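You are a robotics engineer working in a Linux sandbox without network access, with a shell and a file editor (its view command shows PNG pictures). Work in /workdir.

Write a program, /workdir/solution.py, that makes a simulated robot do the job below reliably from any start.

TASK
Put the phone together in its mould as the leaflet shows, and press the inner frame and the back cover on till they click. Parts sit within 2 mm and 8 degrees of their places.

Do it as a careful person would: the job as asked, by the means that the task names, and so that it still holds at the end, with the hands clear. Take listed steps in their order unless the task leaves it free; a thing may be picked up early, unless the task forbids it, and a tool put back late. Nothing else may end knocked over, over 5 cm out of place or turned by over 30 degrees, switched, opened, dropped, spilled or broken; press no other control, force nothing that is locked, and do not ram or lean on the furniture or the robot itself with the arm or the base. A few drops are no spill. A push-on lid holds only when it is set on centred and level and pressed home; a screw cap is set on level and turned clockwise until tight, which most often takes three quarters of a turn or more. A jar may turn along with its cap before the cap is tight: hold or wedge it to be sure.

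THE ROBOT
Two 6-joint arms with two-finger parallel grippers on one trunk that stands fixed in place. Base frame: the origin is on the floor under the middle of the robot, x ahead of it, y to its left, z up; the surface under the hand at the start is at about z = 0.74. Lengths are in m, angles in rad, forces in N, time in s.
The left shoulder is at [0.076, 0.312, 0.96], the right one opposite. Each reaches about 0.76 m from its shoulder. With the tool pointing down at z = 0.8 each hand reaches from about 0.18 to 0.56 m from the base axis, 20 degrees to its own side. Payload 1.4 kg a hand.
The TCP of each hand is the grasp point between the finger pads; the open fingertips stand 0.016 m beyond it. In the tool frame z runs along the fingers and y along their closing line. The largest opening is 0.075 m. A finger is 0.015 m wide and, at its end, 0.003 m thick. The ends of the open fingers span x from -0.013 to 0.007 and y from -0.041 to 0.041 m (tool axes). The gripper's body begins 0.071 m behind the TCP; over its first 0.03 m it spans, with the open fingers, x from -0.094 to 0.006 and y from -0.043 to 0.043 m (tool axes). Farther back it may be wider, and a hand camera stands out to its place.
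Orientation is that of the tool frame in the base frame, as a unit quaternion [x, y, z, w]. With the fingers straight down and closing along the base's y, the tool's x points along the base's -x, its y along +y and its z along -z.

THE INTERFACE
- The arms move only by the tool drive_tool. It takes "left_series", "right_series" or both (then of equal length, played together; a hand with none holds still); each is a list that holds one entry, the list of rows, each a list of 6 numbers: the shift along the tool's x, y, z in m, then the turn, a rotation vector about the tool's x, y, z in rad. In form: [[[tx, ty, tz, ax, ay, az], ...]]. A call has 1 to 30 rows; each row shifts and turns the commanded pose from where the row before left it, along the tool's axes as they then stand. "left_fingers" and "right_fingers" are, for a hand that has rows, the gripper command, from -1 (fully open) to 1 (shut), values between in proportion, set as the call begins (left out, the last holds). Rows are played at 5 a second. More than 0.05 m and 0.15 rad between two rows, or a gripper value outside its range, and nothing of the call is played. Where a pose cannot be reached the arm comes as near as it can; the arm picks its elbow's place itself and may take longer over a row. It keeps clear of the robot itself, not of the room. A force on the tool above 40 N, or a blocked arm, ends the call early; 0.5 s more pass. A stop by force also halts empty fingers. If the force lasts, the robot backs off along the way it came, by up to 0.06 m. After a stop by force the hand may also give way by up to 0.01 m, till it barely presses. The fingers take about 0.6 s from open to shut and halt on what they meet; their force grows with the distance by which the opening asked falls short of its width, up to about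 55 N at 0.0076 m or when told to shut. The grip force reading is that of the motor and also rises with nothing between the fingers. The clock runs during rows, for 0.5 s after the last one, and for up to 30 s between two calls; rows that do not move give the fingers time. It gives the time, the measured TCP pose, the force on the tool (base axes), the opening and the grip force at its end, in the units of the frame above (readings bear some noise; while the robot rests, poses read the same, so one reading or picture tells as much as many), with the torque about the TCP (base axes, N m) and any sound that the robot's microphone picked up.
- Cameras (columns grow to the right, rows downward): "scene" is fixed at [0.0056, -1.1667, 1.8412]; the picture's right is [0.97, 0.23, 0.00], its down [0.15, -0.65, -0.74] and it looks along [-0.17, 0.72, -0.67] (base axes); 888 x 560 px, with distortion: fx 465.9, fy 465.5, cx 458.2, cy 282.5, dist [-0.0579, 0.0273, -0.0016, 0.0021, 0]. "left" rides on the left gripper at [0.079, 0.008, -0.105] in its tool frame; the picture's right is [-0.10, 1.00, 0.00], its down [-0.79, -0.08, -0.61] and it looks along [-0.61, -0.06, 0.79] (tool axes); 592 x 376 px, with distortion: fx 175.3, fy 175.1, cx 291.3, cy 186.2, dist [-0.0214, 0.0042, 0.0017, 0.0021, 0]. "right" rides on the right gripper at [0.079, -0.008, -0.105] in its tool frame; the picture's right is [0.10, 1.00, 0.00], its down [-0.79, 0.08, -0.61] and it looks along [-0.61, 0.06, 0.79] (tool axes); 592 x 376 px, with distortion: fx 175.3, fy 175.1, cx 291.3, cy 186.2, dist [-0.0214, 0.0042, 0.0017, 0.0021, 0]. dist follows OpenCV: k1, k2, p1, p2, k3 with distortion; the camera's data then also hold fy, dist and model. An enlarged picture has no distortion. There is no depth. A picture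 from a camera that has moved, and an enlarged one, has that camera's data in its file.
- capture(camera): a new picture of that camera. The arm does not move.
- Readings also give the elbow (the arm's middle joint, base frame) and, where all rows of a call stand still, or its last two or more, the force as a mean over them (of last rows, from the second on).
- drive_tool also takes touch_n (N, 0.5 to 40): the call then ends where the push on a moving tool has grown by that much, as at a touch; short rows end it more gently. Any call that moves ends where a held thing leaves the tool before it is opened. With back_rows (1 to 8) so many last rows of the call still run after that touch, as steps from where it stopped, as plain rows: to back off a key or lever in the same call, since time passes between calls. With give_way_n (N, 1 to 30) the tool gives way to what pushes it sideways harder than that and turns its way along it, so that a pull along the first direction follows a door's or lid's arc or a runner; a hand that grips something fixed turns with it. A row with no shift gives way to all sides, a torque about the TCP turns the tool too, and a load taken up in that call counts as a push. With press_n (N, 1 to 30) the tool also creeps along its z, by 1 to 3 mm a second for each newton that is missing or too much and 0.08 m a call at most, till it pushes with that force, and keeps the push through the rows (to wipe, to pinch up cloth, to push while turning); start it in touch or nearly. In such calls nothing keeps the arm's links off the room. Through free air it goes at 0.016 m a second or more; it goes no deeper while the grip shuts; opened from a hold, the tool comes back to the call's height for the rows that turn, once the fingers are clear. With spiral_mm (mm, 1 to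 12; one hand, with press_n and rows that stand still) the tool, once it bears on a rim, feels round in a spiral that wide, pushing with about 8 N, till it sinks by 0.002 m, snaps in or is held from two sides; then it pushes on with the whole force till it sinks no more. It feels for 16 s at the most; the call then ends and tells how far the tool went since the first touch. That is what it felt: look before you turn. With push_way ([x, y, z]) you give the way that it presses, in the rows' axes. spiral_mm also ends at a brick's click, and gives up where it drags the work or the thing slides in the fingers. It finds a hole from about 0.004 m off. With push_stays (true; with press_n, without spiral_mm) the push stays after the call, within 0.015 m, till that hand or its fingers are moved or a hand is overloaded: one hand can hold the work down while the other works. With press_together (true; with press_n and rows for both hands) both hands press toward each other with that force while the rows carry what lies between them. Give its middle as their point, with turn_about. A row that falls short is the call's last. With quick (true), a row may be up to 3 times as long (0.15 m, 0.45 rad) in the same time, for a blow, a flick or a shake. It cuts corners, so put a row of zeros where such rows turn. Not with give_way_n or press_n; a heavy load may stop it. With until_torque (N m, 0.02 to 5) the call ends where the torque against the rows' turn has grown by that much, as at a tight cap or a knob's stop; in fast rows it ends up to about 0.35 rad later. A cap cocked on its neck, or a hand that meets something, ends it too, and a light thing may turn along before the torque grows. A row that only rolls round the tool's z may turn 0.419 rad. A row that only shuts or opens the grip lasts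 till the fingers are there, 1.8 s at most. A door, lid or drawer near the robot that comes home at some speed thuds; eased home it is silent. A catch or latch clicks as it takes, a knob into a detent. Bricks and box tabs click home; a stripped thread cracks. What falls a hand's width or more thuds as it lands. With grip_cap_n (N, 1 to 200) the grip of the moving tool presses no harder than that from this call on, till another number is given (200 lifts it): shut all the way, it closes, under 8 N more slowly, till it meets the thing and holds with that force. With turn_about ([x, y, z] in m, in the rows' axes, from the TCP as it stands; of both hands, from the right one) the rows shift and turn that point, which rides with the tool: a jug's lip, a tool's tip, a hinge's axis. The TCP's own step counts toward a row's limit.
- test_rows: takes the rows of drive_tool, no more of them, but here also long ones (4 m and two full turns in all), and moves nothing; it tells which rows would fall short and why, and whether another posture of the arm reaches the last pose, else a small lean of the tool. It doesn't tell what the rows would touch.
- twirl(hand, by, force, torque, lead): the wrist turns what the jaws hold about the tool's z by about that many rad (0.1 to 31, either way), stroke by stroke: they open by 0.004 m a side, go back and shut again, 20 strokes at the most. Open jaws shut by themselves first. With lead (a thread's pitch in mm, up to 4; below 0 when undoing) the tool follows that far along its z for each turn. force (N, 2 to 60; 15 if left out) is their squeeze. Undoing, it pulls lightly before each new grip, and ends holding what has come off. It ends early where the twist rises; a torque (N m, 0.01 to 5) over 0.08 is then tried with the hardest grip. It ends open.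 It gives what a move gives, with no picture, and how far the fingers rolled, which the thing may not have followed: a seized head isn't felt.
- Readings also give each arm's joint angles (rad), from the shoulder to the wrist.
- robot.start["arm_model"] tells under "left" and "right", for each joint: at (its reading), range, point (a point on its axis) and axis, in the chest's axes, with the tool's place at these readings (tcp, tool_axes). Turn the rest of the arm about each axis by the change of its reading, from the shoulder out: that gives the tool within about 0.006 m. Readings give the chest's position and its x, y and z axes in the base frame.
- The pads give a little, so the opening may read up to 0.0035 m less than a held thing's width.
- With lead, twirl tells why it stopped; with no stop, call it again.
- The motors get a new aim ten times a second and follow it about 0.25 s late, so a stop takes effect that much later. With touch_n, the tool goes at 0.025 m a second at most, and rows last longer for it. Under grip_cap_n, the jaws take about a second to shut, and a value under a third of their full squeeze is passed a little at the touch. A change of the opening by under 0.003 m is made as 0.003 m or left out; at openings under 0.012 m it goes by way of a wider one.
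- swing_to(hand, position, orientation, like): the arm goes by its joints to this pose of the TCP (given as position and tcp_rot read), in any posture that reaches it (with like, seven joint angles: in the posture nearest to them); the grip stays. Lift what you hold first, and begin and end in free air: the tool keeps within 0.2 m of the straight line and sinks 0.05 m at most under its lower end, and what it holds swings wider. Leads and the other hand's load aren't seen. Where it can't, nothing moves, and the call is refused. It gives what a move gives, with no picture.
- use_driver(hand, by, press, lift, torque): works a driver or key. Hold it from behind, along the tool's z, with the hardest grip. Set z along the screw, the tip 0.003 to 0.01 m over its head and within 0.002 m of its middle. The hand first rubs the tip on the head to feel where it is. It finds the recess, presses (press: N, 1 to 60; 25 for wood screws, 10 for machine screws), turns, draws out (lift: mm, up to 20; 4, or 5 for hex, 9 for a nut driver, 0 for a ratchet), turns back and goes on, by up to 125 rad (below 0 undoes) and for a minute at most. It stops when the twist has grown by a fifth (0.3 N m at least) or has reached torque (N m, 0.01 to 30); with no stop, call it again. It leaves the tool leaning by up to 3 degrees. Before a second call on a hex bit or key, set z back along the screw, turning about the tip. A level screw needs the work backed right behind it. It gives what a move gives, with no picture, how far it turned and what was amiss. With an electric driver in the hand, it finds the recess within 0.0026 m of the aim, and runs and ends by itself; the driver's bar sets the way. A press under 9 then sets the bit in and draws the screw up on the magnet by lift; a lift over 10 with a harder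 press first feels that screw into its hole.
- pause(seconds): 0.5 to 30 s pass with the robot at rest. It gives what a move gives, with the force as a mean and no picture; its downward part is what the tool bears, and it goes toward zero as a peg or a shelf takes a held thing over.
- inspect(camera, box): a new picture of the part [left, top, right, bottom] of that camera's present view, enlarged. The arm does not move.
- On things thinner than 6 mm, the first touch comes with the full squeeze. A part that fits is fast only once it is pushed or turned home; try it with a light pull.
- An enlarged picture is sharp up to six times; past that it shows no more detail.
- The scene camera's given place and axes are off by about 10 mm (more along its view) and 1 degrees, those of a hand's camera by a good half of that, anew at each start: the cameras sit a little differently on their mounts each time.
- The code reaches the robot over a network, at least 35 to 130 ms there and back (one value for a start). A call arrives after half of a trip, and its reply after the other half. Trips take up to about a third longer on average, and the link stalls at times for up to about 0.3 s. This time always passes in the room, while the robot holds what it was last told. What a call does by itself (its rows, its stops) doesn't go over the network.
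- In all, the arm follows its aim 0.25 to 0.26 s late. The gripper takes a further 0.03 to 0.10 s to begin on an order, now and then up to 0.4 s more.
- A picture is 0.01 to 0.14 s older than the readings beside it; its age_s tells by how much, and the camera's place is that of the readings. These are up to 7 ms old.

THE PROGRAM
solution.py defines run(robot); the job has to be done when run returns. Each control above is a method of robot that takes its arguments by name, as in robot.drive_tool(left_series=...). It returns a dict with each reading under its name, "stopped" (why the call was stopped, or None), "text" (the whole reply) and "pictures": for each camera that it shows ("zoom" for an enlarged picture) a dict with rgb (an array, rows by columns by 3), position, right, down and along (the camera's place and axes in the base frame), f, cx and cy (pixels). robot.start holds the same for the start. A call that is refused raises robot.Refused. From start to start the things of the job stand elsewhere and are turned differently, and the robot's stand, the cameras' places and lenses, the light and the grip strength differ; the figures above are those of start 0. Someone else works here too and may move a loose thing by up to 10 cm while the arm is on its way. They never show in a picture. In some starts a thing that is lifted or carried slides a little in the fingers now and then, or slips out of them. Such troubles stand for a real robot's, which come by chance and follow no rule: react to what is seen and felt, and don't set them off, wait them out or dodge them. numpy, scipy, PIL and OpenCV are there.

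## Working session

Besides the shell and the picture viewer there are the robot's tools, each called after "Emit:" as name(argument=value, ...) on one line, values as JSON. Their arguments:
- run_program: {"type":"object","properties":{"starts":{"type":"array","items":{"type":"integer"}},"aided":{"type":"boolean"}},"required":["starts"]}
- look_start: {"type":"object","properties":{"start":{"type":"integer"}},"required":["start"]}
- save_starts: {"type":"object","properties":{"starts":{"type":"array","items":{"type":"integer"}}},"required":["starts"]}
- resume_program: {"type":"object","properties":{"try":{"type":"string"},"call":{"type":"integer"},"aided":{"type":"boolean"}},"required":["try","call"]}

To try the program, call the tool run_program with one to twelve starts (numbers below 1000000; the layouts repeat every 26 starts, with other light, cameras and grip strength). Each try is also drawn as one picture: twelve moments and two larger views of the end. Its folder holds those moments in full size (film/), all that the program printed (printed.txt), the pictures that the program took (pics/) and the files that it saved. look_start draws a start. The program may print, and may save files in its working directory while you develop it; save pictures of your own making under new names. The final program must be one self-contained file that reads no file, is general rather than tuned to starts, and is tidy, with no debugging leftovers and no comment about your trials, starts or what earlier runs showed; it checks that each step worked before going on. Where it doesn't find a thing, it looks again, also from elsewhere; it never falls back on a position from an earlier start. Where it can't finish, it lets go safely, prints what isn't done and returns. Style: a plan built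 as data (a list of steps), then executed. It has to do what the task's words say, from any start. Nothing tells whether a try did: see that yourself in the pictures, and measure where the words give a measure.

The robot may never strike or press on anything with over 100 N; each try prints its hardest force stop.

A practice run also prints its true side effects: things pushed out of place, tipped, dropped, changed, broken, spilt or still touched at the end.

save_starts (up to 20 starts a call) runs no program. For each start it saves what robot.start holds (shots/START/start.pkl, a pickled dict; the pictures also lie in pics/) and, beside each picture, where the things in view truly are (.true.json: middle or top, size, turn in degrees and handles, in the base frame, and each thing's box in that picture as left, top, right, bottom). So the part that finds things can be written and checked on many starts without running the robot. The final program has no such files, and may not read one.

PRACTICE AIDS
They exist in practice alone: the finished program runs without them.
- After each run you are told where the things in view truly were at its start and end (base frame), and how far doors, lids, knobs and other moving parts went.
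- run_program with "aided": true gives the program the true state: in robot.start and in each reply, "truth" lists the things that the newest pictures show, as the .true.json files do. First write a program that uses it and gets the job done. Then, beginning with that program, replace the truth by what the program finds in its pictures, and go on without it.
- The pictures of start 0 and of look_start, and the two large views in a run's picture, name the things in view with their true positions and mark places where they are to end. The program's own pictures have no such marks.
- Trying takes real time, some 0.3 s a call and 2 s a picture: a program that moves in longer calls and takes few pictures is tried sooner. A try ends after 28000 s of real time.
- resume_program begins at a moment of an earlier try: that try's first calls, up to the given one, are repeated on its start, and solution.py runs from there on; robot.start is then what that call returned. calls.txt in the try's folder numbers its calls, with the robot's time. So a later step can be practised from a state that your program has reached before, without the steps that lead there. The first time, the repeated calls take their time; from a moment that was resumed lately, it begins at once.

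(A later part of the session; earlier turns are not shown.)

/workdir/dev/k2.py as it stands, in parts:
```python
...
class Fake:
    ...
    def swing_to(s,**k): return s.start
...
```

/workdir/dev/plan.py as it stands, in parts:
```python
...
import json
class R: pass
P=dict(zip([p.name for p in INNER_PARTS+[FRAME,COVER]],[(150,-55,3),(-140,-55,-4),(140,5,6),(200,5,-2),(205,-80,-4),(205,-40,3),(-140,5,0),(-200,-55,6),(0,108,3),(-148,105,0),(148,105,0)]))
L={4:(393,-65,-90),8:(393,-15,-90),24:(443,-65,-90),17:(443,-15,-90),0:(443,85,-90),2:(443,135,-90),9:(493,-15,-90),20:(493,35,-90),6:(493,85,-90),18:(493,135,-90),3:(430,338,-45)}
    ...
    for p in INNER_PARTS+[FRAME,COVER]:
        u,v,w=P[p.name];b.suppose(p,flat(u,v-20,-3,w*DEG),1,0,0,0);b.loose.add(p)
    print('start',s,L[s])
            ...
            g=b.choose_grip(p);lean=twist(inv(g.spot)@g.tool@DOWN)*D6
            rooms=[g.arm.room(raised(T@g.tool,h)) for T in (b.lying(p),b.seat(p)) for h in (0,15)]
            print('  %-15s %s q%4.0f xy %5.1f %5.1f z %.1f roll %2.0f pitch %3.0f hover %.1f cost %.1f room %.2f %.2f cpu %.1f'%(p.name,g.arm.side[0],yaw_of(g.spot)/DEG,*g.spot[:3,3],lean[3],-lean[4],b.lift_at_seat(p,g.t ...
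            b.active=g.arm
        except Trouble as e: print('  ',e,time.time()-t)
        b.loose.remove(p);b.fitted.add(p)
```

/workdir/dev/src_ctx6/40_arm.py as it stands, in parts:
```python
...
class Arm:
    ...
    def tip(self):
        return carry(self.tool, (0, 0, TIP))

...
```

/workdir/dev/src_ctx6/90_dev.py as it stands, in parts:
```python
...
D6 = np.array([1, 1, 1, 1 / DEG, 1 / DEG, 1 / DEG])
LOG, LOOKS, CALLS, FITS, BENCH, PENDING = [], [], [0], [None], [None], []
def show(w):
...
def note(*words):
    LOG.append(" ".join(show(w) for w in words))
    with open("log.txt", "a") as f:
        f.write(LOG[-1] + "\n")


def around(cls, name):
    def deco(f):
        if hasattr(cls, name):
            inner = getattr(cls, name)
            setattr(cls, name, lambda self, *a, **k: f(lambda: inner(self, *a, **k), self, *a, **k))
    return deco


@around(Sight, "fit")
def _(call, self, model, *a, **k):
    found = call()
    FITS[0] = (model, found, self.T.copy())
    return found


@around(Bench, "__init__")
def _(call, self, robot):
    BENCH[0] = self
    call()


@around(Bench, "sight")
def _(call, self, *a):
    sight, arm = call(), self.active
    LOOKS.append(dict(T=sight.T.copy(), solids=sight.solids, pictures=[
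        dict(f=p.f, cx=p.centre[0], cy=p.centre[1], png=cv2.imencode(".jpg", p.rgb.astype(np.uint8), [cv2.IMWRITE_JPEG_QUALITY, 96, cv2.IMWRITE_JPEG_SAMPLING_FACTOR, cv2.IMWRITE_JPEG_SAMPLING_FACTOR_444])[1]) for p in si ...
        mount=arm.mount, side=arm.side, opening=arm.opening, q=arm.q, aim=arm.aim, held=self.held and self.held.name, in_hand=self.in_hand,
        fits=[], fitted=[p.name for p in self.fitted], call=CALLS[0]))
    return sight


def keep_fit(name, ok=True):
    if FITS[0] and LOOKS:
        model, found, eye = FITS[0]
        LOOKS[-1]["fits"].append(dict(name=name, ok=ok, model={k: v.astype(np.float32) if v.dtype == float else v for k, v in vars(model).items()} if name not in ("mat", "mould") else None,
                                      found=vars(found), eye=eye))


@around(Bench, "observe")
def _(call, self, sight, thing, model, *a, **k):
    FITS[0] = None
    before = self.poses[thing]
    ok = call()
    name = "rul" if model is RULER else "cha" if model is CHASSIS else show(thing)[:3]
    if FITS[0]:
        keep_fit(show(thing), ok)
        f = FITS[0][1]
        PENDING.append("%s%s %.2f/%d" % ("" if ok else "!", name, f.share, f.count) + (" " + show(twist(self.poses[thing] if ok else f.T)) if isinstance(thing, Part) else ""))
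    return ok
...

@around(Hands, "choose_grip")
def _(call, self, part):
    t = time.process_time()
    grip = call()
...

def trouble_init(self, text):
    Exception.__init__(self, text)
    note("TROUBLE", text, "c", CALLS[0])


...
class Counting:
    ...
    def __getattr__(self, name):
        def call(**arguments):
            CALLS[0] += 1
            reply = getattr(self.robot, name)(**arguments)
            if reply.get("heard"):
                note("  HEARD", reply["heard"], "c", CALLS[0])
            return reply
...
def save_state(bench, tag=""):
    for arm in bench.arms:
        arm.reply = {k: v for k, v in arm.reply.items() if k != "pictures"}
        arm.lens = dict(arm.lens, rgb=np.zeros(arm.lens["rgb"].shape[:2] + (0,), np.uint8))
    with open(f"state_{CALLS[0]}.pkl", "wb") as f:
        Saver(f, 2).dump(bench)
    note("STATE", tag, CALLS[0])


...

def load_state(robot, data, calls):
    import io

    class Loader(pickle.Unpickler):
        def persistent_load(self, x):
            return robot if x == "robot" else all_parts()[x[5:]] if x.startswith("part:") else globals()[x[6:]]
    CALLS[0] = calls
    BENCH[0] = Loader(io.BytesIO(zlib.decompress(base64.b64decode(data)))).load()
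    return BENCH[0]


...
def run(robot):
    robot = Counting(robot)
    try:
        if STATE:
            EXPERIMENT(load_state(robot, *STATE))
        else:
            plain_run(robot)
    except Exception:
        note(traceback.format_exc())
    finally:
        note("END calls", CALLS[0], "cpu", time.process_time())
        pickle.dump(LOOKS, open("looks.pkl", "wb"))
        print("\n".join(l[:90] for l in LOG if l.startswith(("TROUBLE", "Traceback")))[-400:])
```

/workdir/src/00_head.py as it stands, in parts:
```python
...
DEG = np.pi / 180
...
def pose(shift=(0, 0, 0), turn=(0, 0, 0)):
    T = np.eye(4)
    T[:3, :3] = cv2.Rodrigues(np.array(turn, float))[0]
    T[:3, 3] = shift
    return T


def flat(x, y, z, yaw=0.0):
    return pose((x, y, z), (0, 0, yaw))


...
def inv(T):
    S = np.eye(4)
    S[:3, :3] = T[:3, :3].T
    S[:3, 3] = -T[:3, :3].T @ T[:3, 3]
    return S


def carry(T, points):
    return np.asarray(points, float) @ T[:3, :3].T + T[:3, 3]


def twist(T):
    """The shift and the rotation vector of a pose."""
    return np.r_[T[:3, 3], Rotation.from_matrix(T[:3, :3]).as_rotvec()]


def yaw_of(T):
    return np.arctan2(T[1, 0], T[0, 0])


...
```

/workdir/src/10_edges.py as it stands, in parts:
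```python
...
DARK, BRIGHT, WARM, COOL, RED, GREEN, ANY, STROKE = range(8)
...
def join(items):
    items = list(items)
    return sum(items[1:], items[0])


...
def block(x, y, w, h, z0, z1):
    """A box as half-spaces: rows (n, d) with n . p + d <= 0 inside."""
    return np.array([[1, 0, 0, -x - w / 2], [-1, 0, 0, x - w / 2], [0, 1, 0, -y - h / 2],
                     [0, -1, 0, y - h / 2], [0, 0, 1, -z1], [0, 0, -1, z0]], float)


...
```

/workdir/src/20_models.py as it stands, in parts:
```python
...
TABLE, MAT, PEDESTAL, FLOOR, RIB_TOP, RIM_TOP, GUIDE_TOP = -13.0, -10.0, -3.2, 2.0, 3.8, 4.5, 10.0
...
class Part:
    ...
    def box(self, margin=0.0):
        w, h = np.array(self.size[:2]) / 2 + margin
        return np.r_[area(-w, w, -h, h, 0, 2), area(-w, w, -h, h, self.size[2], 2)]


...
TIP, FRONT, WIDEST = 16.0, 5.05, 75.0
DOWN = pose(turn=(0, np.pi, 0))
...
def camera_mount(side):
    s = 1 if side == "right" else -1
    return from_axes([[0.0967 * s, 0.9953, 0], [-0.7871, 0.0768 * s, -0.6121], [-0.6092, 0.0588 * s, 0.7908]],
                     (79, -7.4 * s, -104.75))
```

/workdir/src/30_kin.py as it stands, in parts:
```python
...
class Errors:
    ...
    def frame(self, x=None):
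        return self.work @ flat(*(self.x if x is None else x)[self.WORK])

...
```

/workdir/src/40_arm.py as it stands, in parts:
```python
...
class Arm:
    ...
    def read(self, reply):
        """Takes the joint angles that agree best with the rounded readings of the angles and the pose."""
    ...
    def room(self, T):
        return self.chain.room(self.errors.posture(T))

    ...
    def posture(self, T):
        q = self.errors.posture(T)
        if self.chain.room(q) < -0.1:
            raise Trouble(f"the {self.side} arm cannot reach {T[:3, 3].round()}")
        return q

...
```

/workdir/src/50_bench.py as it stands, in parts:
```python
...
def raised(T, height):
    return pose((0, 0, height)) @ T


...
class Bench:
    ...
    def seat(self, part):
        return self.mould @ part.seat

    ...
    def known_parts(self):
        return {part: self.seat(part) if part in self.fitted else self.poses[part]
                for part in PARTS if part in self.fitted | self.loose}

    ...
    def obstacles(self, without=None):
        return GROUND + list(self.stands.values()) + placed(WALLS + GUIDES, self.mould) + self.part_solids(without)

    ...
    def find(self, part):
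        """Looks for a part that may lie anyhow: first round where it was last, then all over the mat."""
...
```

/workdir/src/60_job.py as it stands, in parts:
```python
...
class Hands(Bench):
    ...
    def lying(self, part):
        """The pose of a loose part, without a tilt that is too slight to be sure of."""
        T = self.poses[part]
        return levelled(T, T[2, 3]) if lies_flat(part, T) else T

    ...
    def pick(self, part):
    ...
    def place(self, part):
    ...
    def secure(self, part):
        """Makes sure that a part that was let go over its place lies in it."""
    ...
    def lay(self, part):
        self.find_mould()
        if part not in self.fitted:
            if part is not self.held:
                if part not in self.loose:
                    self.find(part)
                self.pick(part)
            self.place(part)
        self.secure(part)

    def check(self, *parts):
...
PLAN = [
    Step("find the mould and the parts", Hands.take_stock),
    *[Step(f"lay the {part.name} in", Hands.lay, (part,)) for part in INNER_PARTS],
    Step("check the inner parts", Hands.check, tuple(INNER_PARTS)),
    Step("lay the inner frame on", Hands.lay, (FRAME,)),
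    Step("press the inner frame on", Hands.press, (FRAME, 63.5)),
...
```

```bash
cd /workdir; python3 - <<'EOF'
s=open('src/60_job.py').read()
s=s.replace('''        if part not in self.fitted:
            if part is not self.held:
                if part not in self.loose:
                    self.find(part)
                self.pick(part)
            self.place(part)
        self.secure(part)
''','''        if part not in self.known_parts() and part is not self.held:
            self.find(part)
            if np.abs(carry(inv(self.seat(part)) @ self.poses[part], part.box()) - part.box()).max() < 4:
                self.loose.remove(part)
                self.fitted.add(part)
        if part in self.loose:
            self.pick(part)
        if part is self.held:
            self.place(part)
        self.secure(part)
''')
open('src/60_job.py','w').write(s)

s=open('src/90_dev.py').read()
a=s.index('@around(Sight, "fit")');b=s.index('def trouble_init')
s=s[:a]+'''@around(Sight, "fit")
def _(call, self, model, *a, **k):
    found = call()
    FITS[0] = (model, found, self.T.copy())
    return found


@around(Sight, "seek")
def _(call, self, model, *a, **k):
    found = call()
    FITS[0] = (model, found, self.T.copy())
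    return found


@around(Bench, "__init__")
def _(call, self, robot):
    BENCH[0] = self
    call()


@around(Bench, "sight")
def _(call, self, *a):
    sight, arm = call(), self.active
    LOOKS.append(dict(T=sight.T.copy(), solids=sight.solids, pictures=[
        dict(f=p.f, cx=p.centre[0], cy=p.centre[1], png=cv2.imencode(".jpg", p.rgb.astype(np.uint8), [cv2.IMWRITE_JPEG_QUALITY, 96, cv2.IMWRITE_JPEG_SAMPLING_FACTOR, cv2.IMWRITE_JPEG_SAMPLING_FACTOR_444])[1]) for p in sight.pictures],
        mount=arm.mount, side=arm.side, opening=arm.opening, q=arm.q, held=self.held and self.held.name, in_hand=self.in_hand,
        fits=[], fitted=[p.name for p in self.fitted], loose={p.name: self.poses[p] for p in self.loose}, call=CALLS[0]))
    return sight


def keep_fit(name, ok=True):
    if FITS[0] and LOOKS:
        model, found, eye = FITS[0]
        LOOKS[-1]["fits"].append(dict(name=name, ok=ok, model={k: v.astype(np.float32) if v.dtype == float else v for k, v in vars(model).items()} if name not in ("mat", "mould") else None,
                                      found=vars(found), eye=eye))


@around(Bench, "observe")
def _(call, self, sight, thing, model, *a, **k):
    FITS[0] = None
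    ok = call()
    if FITS[0]:
        f = FITS[0][1]
        target = isinstance(thing, Part) and len(a) == 4
        if target or not isinstance(thing, Part):
            keep_fit(show(thing), ok)
            name = show(thing)[:3]
            if thing == "mat":
                name = "rul" if (model.cues == STROKE).all() else "mat" if (model.cues == COOL).all() else "all"
            elif thing == "mould" and not (model.cues == WARM).any():
                name = "cha"
            PENDING.append("%s%s %.2f/%d" % ("" if ok else "!", name, f.share, f.count) + (" " + show(twist(self.poses[thing] if ok else f.T)) if target else ""))
        else:
            PENDING.append("+" if ok else "-")
    return ok


@around(Bench, "look")
def _(call, self, *a, **k):
    arm = self.active
    before, mould = arm.tip, self.poses.get("mould")
    PENDING.clear()
    try:
        return call()
    finally:
        moved = np.linalg.norm((self.mould - mould)[:2, 3]) if mould is not None else 0
        if LOOKS:
            LOOKS[-1].update(tool=arm.tool, mould=self.poses.get("mould"))
        note(f"  L{len(LOOKS) - 1}{arm.side[0]} t{NOW[0]:.0f} c{CALLS[0]} tip", arm.tip.round(1), "d", (arm.tip - before).round(1), " ".join(PENDING).replace("+ ", "+").replace("- ", "-"), "MOULD MOVED %.1f" % moved if moved > .4 else "")


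@around(Bench, "acquire")
def _(call, self, arm):
    call()
    note("acquire", arm.side, twist(inv(camera_mount(arm.side)) @ arm.mount), twist(arm.errors.frame()), "c", CALLS[0])


@around(Bench, "spot_mould")
def _(call, self, *a):
    call()
    note("MOULD", self.mould_known, twist(self.mould) if self.mould_known else "")


@around(Bench, "candidates")
def _(call, self, part, *a):
    found = call()
    note("cand", part, [(f.share, *f.T[:3, 3], yaw_of(f.T) / DEG) for f in found[:3]])
    return found


@around(Hands, "choose_grip")
def _(call, self, part):
    t = time.process_time()
    grip = call()
    lean = twist(inv(grip.spot) @ grip.tool @ DOWN) * D6
    elbows = [grip.arm.errors.posture(T @ grip.tool)[2] for T in (self.lying(part), self.seat(part))]
    note("PICK", part, grip.arm.side, "spot", twist(grip.spot), "roll/pitch", lean[3:5].round(0), "elbows", elbows, "cost", grip.cost, "cpu", time.process_time() - t, "c", CALLS[0])
    self.dev_grip = (part, grip)
    return grip


@around(Arm, "grip")
def _(call, self):
    b = BENCH[0]
    part, grip = b.dev_grip
    miss = twist(inv(b.lying(part) @ grip.spot) @ self.tool @ inv(grip.tool) @ grip.spot)
    call()
    note("  CLOSED at", miss, "opening", self.opening, "of", grip.width)


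@around(Hands, "let_go")
def _(call, self, spare):
    note("  RELEASE", self.held, twist(inv(self.seat(self.held)) @ self.active.tool @ self.in_hand), "spare", spare, "c", CALLS[0])
    call()


HOPS = []


@around(Arm, "hop")
def _(call, self, T):
    call()
    tips = pose((0, 0, TIP))
    HOPS.append((CALLS[0], self.side, self.q, self.posture(T), self.bias, (self.tool @ tips - T @ tips)[:3, 3]))


@around(Hands, "home_in")
def _(call, self, *a):
    n = len(HOPS)
    try:
        call()
    finally:
        e = np.array([h[-1] for h in HOPS[n:]]).reshape(-1, 3)
        note("  HOPS", len(e), "first", e[:1].round(1).ravel(), "rms", np.sqrt((e[1:] ** 2).mean(0)).round(1) if len(e) > 1 else "", "bias", (self.active.bias / DEG).round(1))


@around(Arm, "push")
def _(call, self, *a):
    c = CALLS[0]
    call()
    note("  PUSH clicks", self.clicks, "calls", CALLS[0] - c, "tip", self.tip.round(1))


@around(Arm, "take_aim")
def _(call, self):
    note("  AIM", self.side, "c", CALLS[0])
    call()


@around(Hands, "view_of_held")
def _(call, self, sight):
    f = call()
    keep_fit("held")
    note("     held %.2f/%d" % (f.share, f.count), self.active.opening, twist(f.T), "to seat", twist(inv(self.seat(self.held)) @ self.active.tool @ self.in_hand))
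    return f


@around(Hands, "see_held")
def _(call, self):
    before = self.in_hand
    call()
    if self.in_hand is not before:
        note("  SLID", twist(inv(before) @ self.in_hand))


@around(Hands, "pick")
def _(call, self, part):
    call()
    grip = self.grip
    note("  IN HAND", twist(inv(grip.spot) @ inv(self.in_hand) @ inv(grip.tool) @ grip.spot))


@around(Hands, "offset")
def _(call, self, part):
    T = call()
    sd = np.sqrt(np.diag(self.belief.P[self.belief.slots[part], self.belief.slots[part]]))
    note("  OFFSET", part, twist(T), "sd z", sd[2], "c", CALLS[0])
    return T


@around(Hands, "coax")
def _(call, self, part, offset):
    note("  COAX", part)
    call()


@around(Hands, "lay")
def _(call, self, part):
    save_state(self, part.name)
    return call()


@around(Hands, "press")
def _(call, self, part, opening):
    save_state(self, "press " + part.name)
    return call()


@around(Hands, "check")
def _(call, self, *parts):
    save_state(self, "check")
    return call()


for step in PLAN:
    step.action = getattr(Hands, step.action.__name__)
NOW = [0]


'''+s[b:]
a=s.index('@around(Hands, "choose_grip")\ndef _(call, self, part):\n    save_state');b=s.index('def load_state')
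s=s[:a]+s[b:]
s=s.replace('''        arm.reply = {k: v for k, v in arm.reply.items() if k != "pictures"}
''','')
s=s.replace('''            if reply.get("heard"):''','''            NOW[0] = reply.get("time_s", NOW[0])
            if reply.get("heard"):''')
s=s.replace('''        pickle.dump(LOOKS, open("looks.pkl", "wb"))
        print("\\n".join(l[:90] for l in LOG if l.startswith(("TROUBLE", "Traceback")))[-400:])''','''        pickle.dump(LOOKS, open("looks.pkl", "wb"))
        pickle.dump(HOPS, open("hops.pkl", "wb"))
        print("\\n".join(l[-200:] for l in LOG if l.startswith("Traceback")))''')
s=s.replace('''            setattr(cls, name, lambda self, *a, **k: f(lambda: inner(self, *a, **k), self, *a, **k))''','''            setattr(cls, name, functools.wraps(inner)(lambda self, *a, **k: f(lambda: inner(self, *a, **k), self, *a, **k)))''')
open('src/90_dev.py','w').write(s)

s=open('dev/plan.py').read()
s=s.replace('class R: pass','class R:\n    def swing_to(s,**k): return s.start')
s=s.replace("flat(u,v-20,-3,w*DEG),1,0,0,0);b.loose.add(p)","flat(u,v-20,PEDESTAL,w*DEG),1,0,0,0);b.loose.add(p);b.stands[p]=block(0,0,*np.multiply(p.size[:2],.75),MAT-PEDESTAL,0)@inv(b.poses[p])")
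s=s.replace("rooms=[g.arm.room(raised(T@g.tool,h)) for T in (b.lying(p),b.seat(p)) for h in (0,15)]","rooms=[g.arm.errors.posture(T@g.tool)[2] for T in (b.lying(p),b.seat(p)) for h in (0,15)]").replace("g.tool,g.width,b.obstacles(p))","g.tool,g.width,2.5,b.obstacles(p))").replace("b.loose.remove(p);","b.loose.discard(p);").replace('room %.2f','elbow %.2f')
open('dev/plan.py','w').write(s)
EOF
python3 dev/build.py; python3 dev/plan.py 4 0 18 9 3
```

```text
87314
start 4 (393, -65, -90)
  logic board     r q 180 xy   5.0  -0.5 z 2.1 roll  0 pitch   0 hover 2.2 cost 5.4 elbow 2.21 1.74 cpu 0.7
  charging board  l q   0 xy  -6.5  -0.6 z 2.3 roll  0 pitch   3 hover 2.2 cost 7.0 elbow 1.86 1.15 cpu 0.7
  large camera    r q   0 xy   0.0   0.0 z 0.7 roll  0 pitch   0 hover 2.4 cost 5.6 elbow 2.00 1.84 cpu 0.6
  small camera    r q 180 xy   0.0   0.0 z 0.6 roll  0 pitch   0 hover 2.2 cost 5.4 elbow 1.99 1.56 cpu 0.7
  earpiece        r q 180 xy   0.0   0.0 z 0.7 roll  0 pitch   0 hover 2.4 cost 5.1 elbow 2.37 1.84 cpu 0.6
  selfie camera   r q 180 xy   0.0   0.0 z 0.5 roll  0 pitch   3 hover 2.2 cost 5.2 elbow 2.23 1.79 cpu 0.6
  motor           l q  90 xy   0.0   0.0 z 0.7 roll  0 pitch   3 hover 2.2 cost 7.1 elbow 1.52 1.22 cpu 0.7
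  loudspeaker     l q   0 xy   9.6   0.0 z 0.7 roll  0 pitch   9 hover 2.4 cost 9.1 elbow 2.06 1.41 cpu 0.6
  battery         r q 180 xy   0.0   0.0 z 0.7 roll  0 pitch   6 hover 2.4 cost 8.1 elbow 0.88 1.57 cpu 3.6
  inner frame     l q   0 xy   0.0   0.0 z 0.5 roll  0 pitch  12 hover 4.2 cost 11.3 elbow 1.12 1.08 cpu 3.3
  back cover      r q 180 xy   0.0   0.0 z -1.2 roll  0 pitch   0 hover 2.3 cost 6.5 elbow 1.35 1.49 cpu 1.9
start 0 (443, 85, -90)
  logic board     l q  90 xy   5.0  -0.5 z 2.1 roll -0 pitch   9 hover 2.2 cost 8.4 elbow 0.99 1.31 cpu 1.0
  charging board  l q 180 xy  -6.5  -0.6 z 2.3 roll  0 pitch   0 hover 2.2 cost 5.3 elbow 2.07 1.63 cpu 0.4
  large camera    l q   0 xy   0.0   0.0 z 0.7 roll  0 pitch  18 hover 2.4 cost 10.2 elbow 0.97 1.23 cpu 0.8
  small camera    r q  90 xy   0.0   0.0 z 0.6 roll -0 pitch  18 hover 2.2 cost 10.2 elbow 1.72 0.95 cpu 1.8
  earpiece        r q 180 xy   0.0   0.0 z 0.7 roll  0 pitch   9 hover 2.4 cost 7.6 elbow 1.95 1.11 cpu 0.5
  selfie camera   r q 180 xy   0.0   0.0 z 0.5 roll  0 pitch   9 hover 2.2 cost 8.1 elbow 1.77 0.99 cpu 1.1
  motor           l q  90 xy   0.0   0.0 z 0.7 roll  0 pitch   3 hover 2.2 cost 6.4 elbow 1.56 1.47 cpu 0.6
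  loudspeaker     l q   0 xy   9.6   0.0 z 0.7 roll  0 pitch   9 hover 2.4 cost 8.6 elbow 2.07 1.71 cpu 0.4
  battery         l q 180 xy   0.0   0.0 z 0.7 roll  0 pitch   0 hover 2.4 cost 8.9 elbow 0.74 1.61 cpu 3.4
  inner frame     l q 180 xy   0.0   0.0 z 0.5 roll  0 pitch   0 hover 4.2 cost 9.3 elbow 1.09 1.59 cpu 1.7
  back cover      r q 180 xy  45.0  -0.0 z -1.2 roll  0 pitch  18 hover 2.3 cost 13.3 elbow 0.82 1.07 cpu 5.0
start 18 (493, 135, -90)
  logic board     l q  90 xy   5.0  -0.5 z 2.1 roll  0 pitch  12 hover 2.2 cost 8.7 elbow 1.08 1.27 cpu 1.0
  charging board  l q 180 xy  -6.5  -0.6 z 2.3 roll  0 pitch   0 hover 2.2 cost 5.9 elbow 1.81 1.37 cpu 0.5
  large camera    l q   0 xy   0.0   0.0 z 0.7 roll  0 pitch  21 hover 2.4 cost 11.4 elbow 0.94 1.08 cpu 1.3
  small camera    l q  90 xy   0.0   0.0 z 0.6 roll -0 pitch  27 hover 2.2 cost 12.0 elbow 0.82 1.50 cpu 2.5
  earpiece        l q   0 xy  -1.7   0.0 z 0.7 roll  0 pitch  18 hover 2.5 cost 10.8 elbow 1.10 1.35 cpu 0.9
  selfie camera   l q   0 xy   0.0   0.0 z 0.5 roll  0 pitch  21 hover 2.2 cost 10.7 elbow 0.91 1.27 cpu 1.9
  motor           l q  90 xy   0.0   0.0 z 0.7 roll -0 pitch   6 hover 2.2 cost 7.0 elbow 1.35 1.33 cpu 0.7
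  loudspeaker     l q   0 xy   9.6   0.0 z 0.7 roll  0 pitch   9 hover 2.4 cost 9.1 elbow 1.82 1.53 cpu 0.4
  battery         l q  90 xy   0.0   0.0 z 0.7 roll -0 pitch  24 hover 2.2 cost 11.7 elbow 0.87 1.69 cpu 6.6
  inner frame     l q 180 xy   0.0   0.0 z 0.5 roll -4 pitch   0 hover 5.3 cost 13.4 elbow 0.70 1.51 cpu 5.0
  back cover      r q  90 xy  53.5  20.0 z 2.1 roll  0 pitch  36 hover 2.2 cost 20.9 elbow 0.95 0.87 cpu 8.9
start 9 (493, -15, -90)
  logic board     r q   0 xy   5.0  -0.5 z 2.1 roll  0 pitch   0 hover 2.2 cost 7.3 elbow 1.77 1.30 cpu 1.0
  charging board  l q 180 xy  -6.5  -0.6 z 2.3 roll  0 pitch   0 hover 2.2 cost 8.3 elbow 1.71 1.03 cpu 0.9
  large camera    r q   0 xy   0.0   0.0 z 0.7 roll  0 pitch   0 hover 2.4 cost 8.1 elbow 1.37 1.09 cpu 0.7
  small camera    r q   0 xy   0.0   0.0 z 0.6 roll  0 pitch   0 hover 2.2 cost 8.0 elbow 1.48 1.02 cpu 1.3
  earpiece        r q 180 xy   0.0   0.0 z 0.7 roll  0 pitch   3 hover 2.4 cost 6.9 elbow 1.86 1.15 cpu 0.5
  selfie camera   r q   0 xy   0.0   0.0 z 0.5 roll  0 pitch   0 hover 2.6 cost 7.0 elbow 1.73 1.29 cpu 0.9
  motor           l q  90 xy   0.0   0.0 z 0.7 roll -0 pitch  15 hover 2.2 cost 9.0 elbow 1.38 1.15 cpu 1.4
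  loudspeaker     l q   0 xy   9.6   0.0 z 0.7 roll  0 pitch   9 hover 2.4 cost 10.5 elbow 1.70 1.04 cpu 0.5
  battery         r q  90 xy   0.0   0.0 z 0.7 roll  0 pitch  36 hover 2.2 cost 15.9 elbow 0.85 1.52 cpu 12.3
  inner frame     l q   0 xy -45.0   0.0 z 0.5 roll  4 pitch  21 hover 5.3 cost 19.9 elbow 0.63 1.24 cpu 8.3
  back cover      r q  90 xy  53.5  20.0 z 2.1 roll -0 pitch  24 hover 2.2 cost 15.4 elbow 0.92 1.35 cpu 6.7
start 3 (430, 338, -45)
  logic board     l q  90 xy   5.0  -0.5 z 2.1 roll  0 pitch   0 hover 2.2 cost 6.6 elbow 1.19 1.53 cpu 0.8
  charging board  l q   0 xy  -6.5  -0.6 z 2.3 roll  0 pitch   0 hover 2.2 cost 4.8 elbow 2.37 1.86 cpu 0.4
  large camera    l q   0 xy   0.0   0.0 z 0.7 roll  0 pitch   6 hover 2.4 cost 7.5 elbow 1.06 1.44 cpu 0.7
  small camera    l q   0 xy   0.0   0.0 z 0.6 roll  0 pitch  15 hover 2.2 cost 8.7 elbow 0.89 1.69 cpu 1.5
  earpiece        l q   0 xy  -1.7   0.0 z 0.7 roll  0 pitch   9 hover 2.7 cost 8.9 elbow 1.08 1.67 cpu 0.7
  selfie camera   l q   0 xy   0.0   0.0 z 0.5 roll  0 pitch  12 hover 2.2 cost 7.9 elbow 1.00 1.65 cpu 1.1
  motor           l q  90 xy   0.0   0.0 z 0.7 roll  0 pitch   0 hover 2.2 cost 5.0 elbow 1.98 1.86 cpu 0.4
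  loudspeaker     l q   0 xy   9.6   0.0 z 0.7 roll  0 pitch   9 hover 2.4 cost 8.1 elbow 2.48 2.08 cpu 0.4
  battery         l q   0 xy   0.0   0.0 z 0.7 roll  0 pitch   0 hover 2.4 cost 6.4 elbow 1.11 1.73 cpu 2.0
  inner frame     l q   0 xy   0.0   0.0 z 0.5 roll  0 pitch   0 hover 4.2 cost 7.5 elbow 1.63 1.70 cpu 1.1
  back cover      l q   0 xy -15.0   0.0 z -1.2 roll  0 pitch  18 hover 2.3 cost 10.1 elbow 0.79 2.01 cpu 2.7
```

```bash
cd /workdir && wc -l src/*.py solution.py && ls runs | tail -5 && cat src/00_head.py src/40_arm.py
```

```text
    73 src/00_head.py
   357 src/10_edges.py
   193 src/20_models.py
   142 src/30_kin.py
   200 src/40_arm.py
   344 src/50_bench.py
   325 src/60_job.py
   317 src/90_dev.py
  1951 solution.py
  3902 total
024_start18
025_start18
025_start3
026_start18
026_start3
"""Puts the phone together in its mould, in the order of the leaflet.

The arms' readings are too coarse for pockets with 0.3 mm of play, so every pose that matters is
measured by fitting edge models of the mould, the parts and the fingers to hand camera pictures.
Lengths are in mm and angles in rad. The work frame has x along the mat and z up; its origin is
over the mat's middle, level with the top of the mould's plate.
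"""
import functools
import itertools
from dataclasses import dataclass, replace

import cv2
import numpy as np
from scipy.ndimage import gaussian_filter1d
from scipy.spatial import ConvexHull
from scipy.spatial.transform import Rotation

DEG = np.pi / 180
DICE = np.random.default_rng(0)


# ---------------------------------------------------------------- poses as 4 x 4 matrices

def pose(shift=(0, 0, 0), turn=(0, 0, 0)):
    T = np.eye(4)
    T[:3, :3] = cv2.Rodrigues(np.array(turn, float))[0]
    T[:3, 3] = shift
    return T


def flat(x, y, z, yaw=0.0):
    return pose((x, y, z), (0, 0, yaw))


def from_axes(axes, origin):
    u, _, vt = np.linalg.svd(np.array(axes, float).T)
    T = np.eye(4)
    T[:3, :3], T[:3, 3] = u @ vt, origin
    return T


def inv(T):
    S = np.eye(4)
    S[:3, :3] = T[:3, :3].T
    S[:3, 3] = -T[:3, :3].T @ T[:3, 3]
    return S


def carry(T, points):
    return np.asarray(points, float) @ T[:3, :3].T + T[:3, 3]


def twist(T):
    """The shift and the rotation vector of a pose."""
    return np.r_[T[:3, 3], Rotation.from_matrix(T[:3, :3]).as_rotvec()]


def yaw_of(T):
    return np.arctan2(T[1, 0], T[0, 0])


def wrap(angle, period=2 * np.pi):
    return (angle + period / 2) % period - period / 2


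def unit(v):
    return v / np.maximum(np.linalg.norm(v, axis=-1, keepdims=True), 1e-9)


def about(T, point, turn):
    """The pose T, turned by a rotation vector about a point."""
    return pose(point) @ pose(turn=turn) @ pose(-np.asarray(point, float)) @ T


# ---------------------------------------------------------------- one arm with its camera

class Trouble(Exception):
    """A step has not gone as it should; the text tells how."""


class Arm:
    """Moves by joint angles. A joint sticks till its aim leads it by its slack, and comes to rest a little by chance."""
    STIFFNESS = np.array([80, 80, 80, 10, 10, 10]) * 1000.0    # N mm / rad
    SLACK = np.array([0.33, 1.0, 0.44, 0.56, 0.56, 0.38]) * DEG
    ROW = np.array([1000, 1000, 1000, 1, 1, 1])
    SQUEEZE = (6, 25)

    def __init__(self, robot, side, work):
        self.robot, self.side = robot, side
        self.chain = Chain(robot.start, side)
        self.errors = Errors(self.chain, work)
        self.mount, self.lens = camera_mount(side), robot.start["pictures"][side]
        self.clicks, self.sighted = 0, False
        self.read(robot.start)
        self.take_aim()

    # -- readings

    def read(self, reply):
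        """Takes the joint angles that agree best with the rounded readings of the angles and the pose."""
        angles = np.array(reply[self.side + "_joint angles"])[Chain.JOINTS]
        T, slopes = self.chain.with_slopes(angles)
        turn = Rotation.from_quat(reply[self.side + "_tcp_rot"]) * Rotation.from_matrix(T[:3, :3].T)
        miss = np.r_[1000 * np.array(reply[self.side + "_position"]) - T[:3, 3], turn.as_rotvec(), np.zeros(6)]
        noise = np.repeat([0.1, 0.0007, 0.0006], [3, 3, 6])
        self.q = angles + np.linalg.lstsq(np.r_[slopes, np.eye(6)] / noise[:, None], miss / noise, rcond=None)[0]
        self.opening = 1000 * reply[self.side + "_grip_width"]
        self.clicks += any(word in str(reply.get("heard")) for word in ("snap", "click"))

    @property
    def tool(self):
        return self.errors.tool(self.q)

    @property
    def tip(self):
        return carry(self.tool, (0, 0, TIP))

    def room(self, T):
        return self.chain.room(self.errors.posture(T))

    def strain(self, T):
        """How awkward a pose is: the straighter the elbow, the less sure is the hand."""
        q = self.errors.posture(T)
        room = self.chain.room(q)
        return np.inf if room < 0.03 else 3 / (q[2] - 0.2) + 10 * max(0.15 - room, 0)

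    def within_reach(self, T):
        """The pose T, leaning outward about the fingertips as far as it takes to be in reach."""
        tip = carry(T, (0, 0, TIP))
        out = tip - carry(inv(self.errors.frame()), self.chain.points[0])
        axis = unit(np.cross(out, (0, 0, 1)))
        leaning = (about(T, tip, axis * tilt) for tilt in np.arange(0, 40, 1.5) * DEG)
        return next((S for S in leaning if self.room(S) > 0), T)

    # -- moving

    def take_aim(self):
        """Sets the commanded pose afresh, to where the arm is; rows only add to it."""
        self.command = T = self.chain.forward(self.q)
        self.bias, self.bias_doubt = np.zeros(6), 2.0
        self.read(self.robot.swing_to(hand=self.side, position=(T[:3, 3] / 1000).tolist(),
                                      orientation=Rotation.from_matrix(T[:3, :3]).as_quat().tolist(),
                                      like=np.insert(self.q, 2, 0).tolist()))

    def play(self, rows, **options):
        for first in range(0, len(rows), 30):
            reply = self.robot.drive_tool(**{self.side + "_series": [rows[first:first + 30]]}, **options)
            self.read(reply)
            if reply["stopped"]:
                self.take_aim()
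                raise Trouble(f"the {self.side} arm was stopped: {reply['stopped']}")

    def drive(self, aims):
        """Plays aims for the joints. The rows are rounded as the robot rounds them, so that they add up exactly."""
        rows = []
        for aim in aims:
            target = self.chain.forward(aim)
            whole = twist(inv(self.command) @ target)
            for left in range(int(max(np.linalg.norm(whole[:3]) / 45, np.linalg.norm(whole[3:]) / 0.14)) + 1, 0, -1):
                row = (twist(inv(self.command) @ target) / left / self.ROW).round(4)
                self.command = self.command @ pose(*(row * self.ROW).reshape(2, 3))
                rows.append(row.tolist())
        self.play(rows)

    def follow(self, postures, free=True):
        """Leads the joints through postures and leaves their aims in the middle of their slack.
        A move that ends in free air also tells what bias the aims need."""
        here, lead, aims = self.q, np.zeros(6), []
        for q in postures:
            last, lead = lead, np.where(np.abs(q - here) > 1e-5, np.sign(q - here) * self.SLACK, lead)
            aims += [here + lead] * bool((last != lead).any() and np.abs(q - here).max() < 2 * DEG) + [q + lead]
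            here = q
        self.bias_doubt += 0.02 + 2 * np.abs(here - self.q).max()
        self.drive(np.array(aims + [here + lead, here]) + self.bias)
        if free and np.abs(here - self.q).max() > 3 * DEG:
            self.take_aim()
        elif free:
            self.bias_doubt /= 1 + self.bias_doubt
            self.bias = np.clip(self.bias + self.bias_doubt * (here - self.q), -1.5 * DEG, 1.5 * DEG)

    def posture(self, T):
        q = self.errors.posture(T)
        if self.chain.room(q) < -0.1:
            raise Trouble(f"the {self.side} arm cannot reach {T[:3, 3].round()}")
        return q

    def path(self, start, goal, step):
        """Postures from one to another, with the tool's height changing evenly."""
        ends = [self.chain.forward(q) for q in (start, goal)]
        change = twist(inv(ends[0]) @ ends[1])
        count = int(max(np.linalg.norm(change[:3]) / step, np.abs(goal - start).max() / 0.11)) + 1
        postures = []
        for share in np.arange(1, count) / count:
            q = start + share * (goal - start)
            T = self.chain.forward(q)
            T[2, 3] = ends[0][2, 3] + share * (ends[1][2, 3] - ends[0][2, 3])
            level = self.chain.solve(T, q)
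            postures.append(q if level is None else level)
        return postures + [goal]

    def go(self, *poses, step=25.0, free=True):
        """Moves the tool through poses in the work frame."""
        postures = [self.q]
        for T in poses:
            postures += self.path(postures[-1], self.posture(T), step)
        last = postures[-1] - postures[-2]
        ease = [postures[-1] - share * last for share in (0.4, 0.12)] if step > 8 else []
        self.follow(postures[1:-1] + ease + postures[-1:], free)

    def hop(self, T):
        """Comes down on a pose from 8 mm above it, with every joint sliding, always the same way."""
        goal, way = self.posture(T), np.array([0, 0, -0.7, 0, 0.6, 0.5]) * DEG
        slopes = self.chain.with_slopes(goal)[1][:3]
        way[[0, 1, 3]] = np.linalg.solve(slopes[:, [0, 1, 3]], (0, 0, 8) - slopes @ way)
        self.follow([(self.q + goal + way) / 2] + [goal + share * way for share in (1, 1, 0.75, 0.5, 0.25, 0)])

    def push(self, point, forces):
        """From a touch, bears on a point with one force (work frame) after the other till it clicks, and eases off."""
        start, clicks, frame = self.q, self.clicks, self.errors.frame()
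        T, slopes = self.chain.with_slopes(start + self.errors.offsets(start, self.errors.x))
        lever, last = carry(frame, point) - T[:3, 3], start
        for force in np.array(forces) @ frame[:3, :3].T:
            aim = start + slopes.T @ np.r_[force, np.cross(lever, force)] / self.STIFFNESS
            self.drive(np.r_[np.linspace(last, aim, 5)[1:], [aim, aim]] + self.bias)
            last = aim
            if self.clicks > clicks:
                break
        self.drive(np.linspace(last, start, 6)[1:] + self.bias)

    def fingers(self, opening):
        if abs(opening - self.opening) > 0.5:
            self.play([[0] * 6], **{self.side + "_fingers": 1 - 2 * opening / WIDEST}, grip_cap_n=200)

    def grip(self):
        """Shuts the fingers gently, then firmly."""
        for force in self.SQUEEZE:
            self.play([[0] * 6], **{self.side + "_fingers": 1}, grip_cap_n=force)

    # -- looking

    def picture(self, points, margin=4):
        """An enlarged picture of points in the camera's frame, as far as they are in view."""
        height, width = self.lens["rgb"].shape[:2]
        size = np.array([width, height])
        uv = (self.lens["cx"], self.lens["cy"]) + self.lens["f"] * points[:, :2] / points[:, 2:].clip(1)
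        low, high = (uv.min(0) - margin).clip(0, size), (uv.max(0) + margin).clip(0, size)
        half = size / 2 * np.clip(((high - low) / size).max(), 1 / 6, 1)
        middle = ((low + high) / 2).clip(half, size - half)
        box = np.rint(np.r_[middle - half, middle + half]).astype(int).tolist()
        return Picture(self.robot.inspect(camera=self.side, box=box)["pictures"]["zoom"])

    def in_view(self, points):
        """Which points in the camera's frame the picture shows."""
        height, width = self.lens["rgb"].shape[:2]
        return (np.abs(points[:, :2]) * self.lens["f"] < points[:, 2:] * (width / 2, height / 2)).all(1)

    @property
    def solids(self):
        return placed(hand_solids(self.opening), inv(self.mount))

    def calibrate(self):
        """Finds how the camera sits from where it sees the fingers."""
        found = Fit(inv(camera_mount(self.side)), doubt=covariance([5, 5, 5, 0.008, 0.008, 0.008]))
        for opening in (WIDEST, 36):
            self.fingers(opening)
            model, prior = finger_edges(self.opening), found
            sight = Sight([self.picture(carry(prior.T, model.corners[:, 0]), 20 if opening > 50 else 4)], np.eye(4), [])
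            found = sight.seek(model, prior.T, prior.doubt, 1.5)
            if found.share < 0.6:
                return False
        self.mount = inv(found.T)
        return True
```

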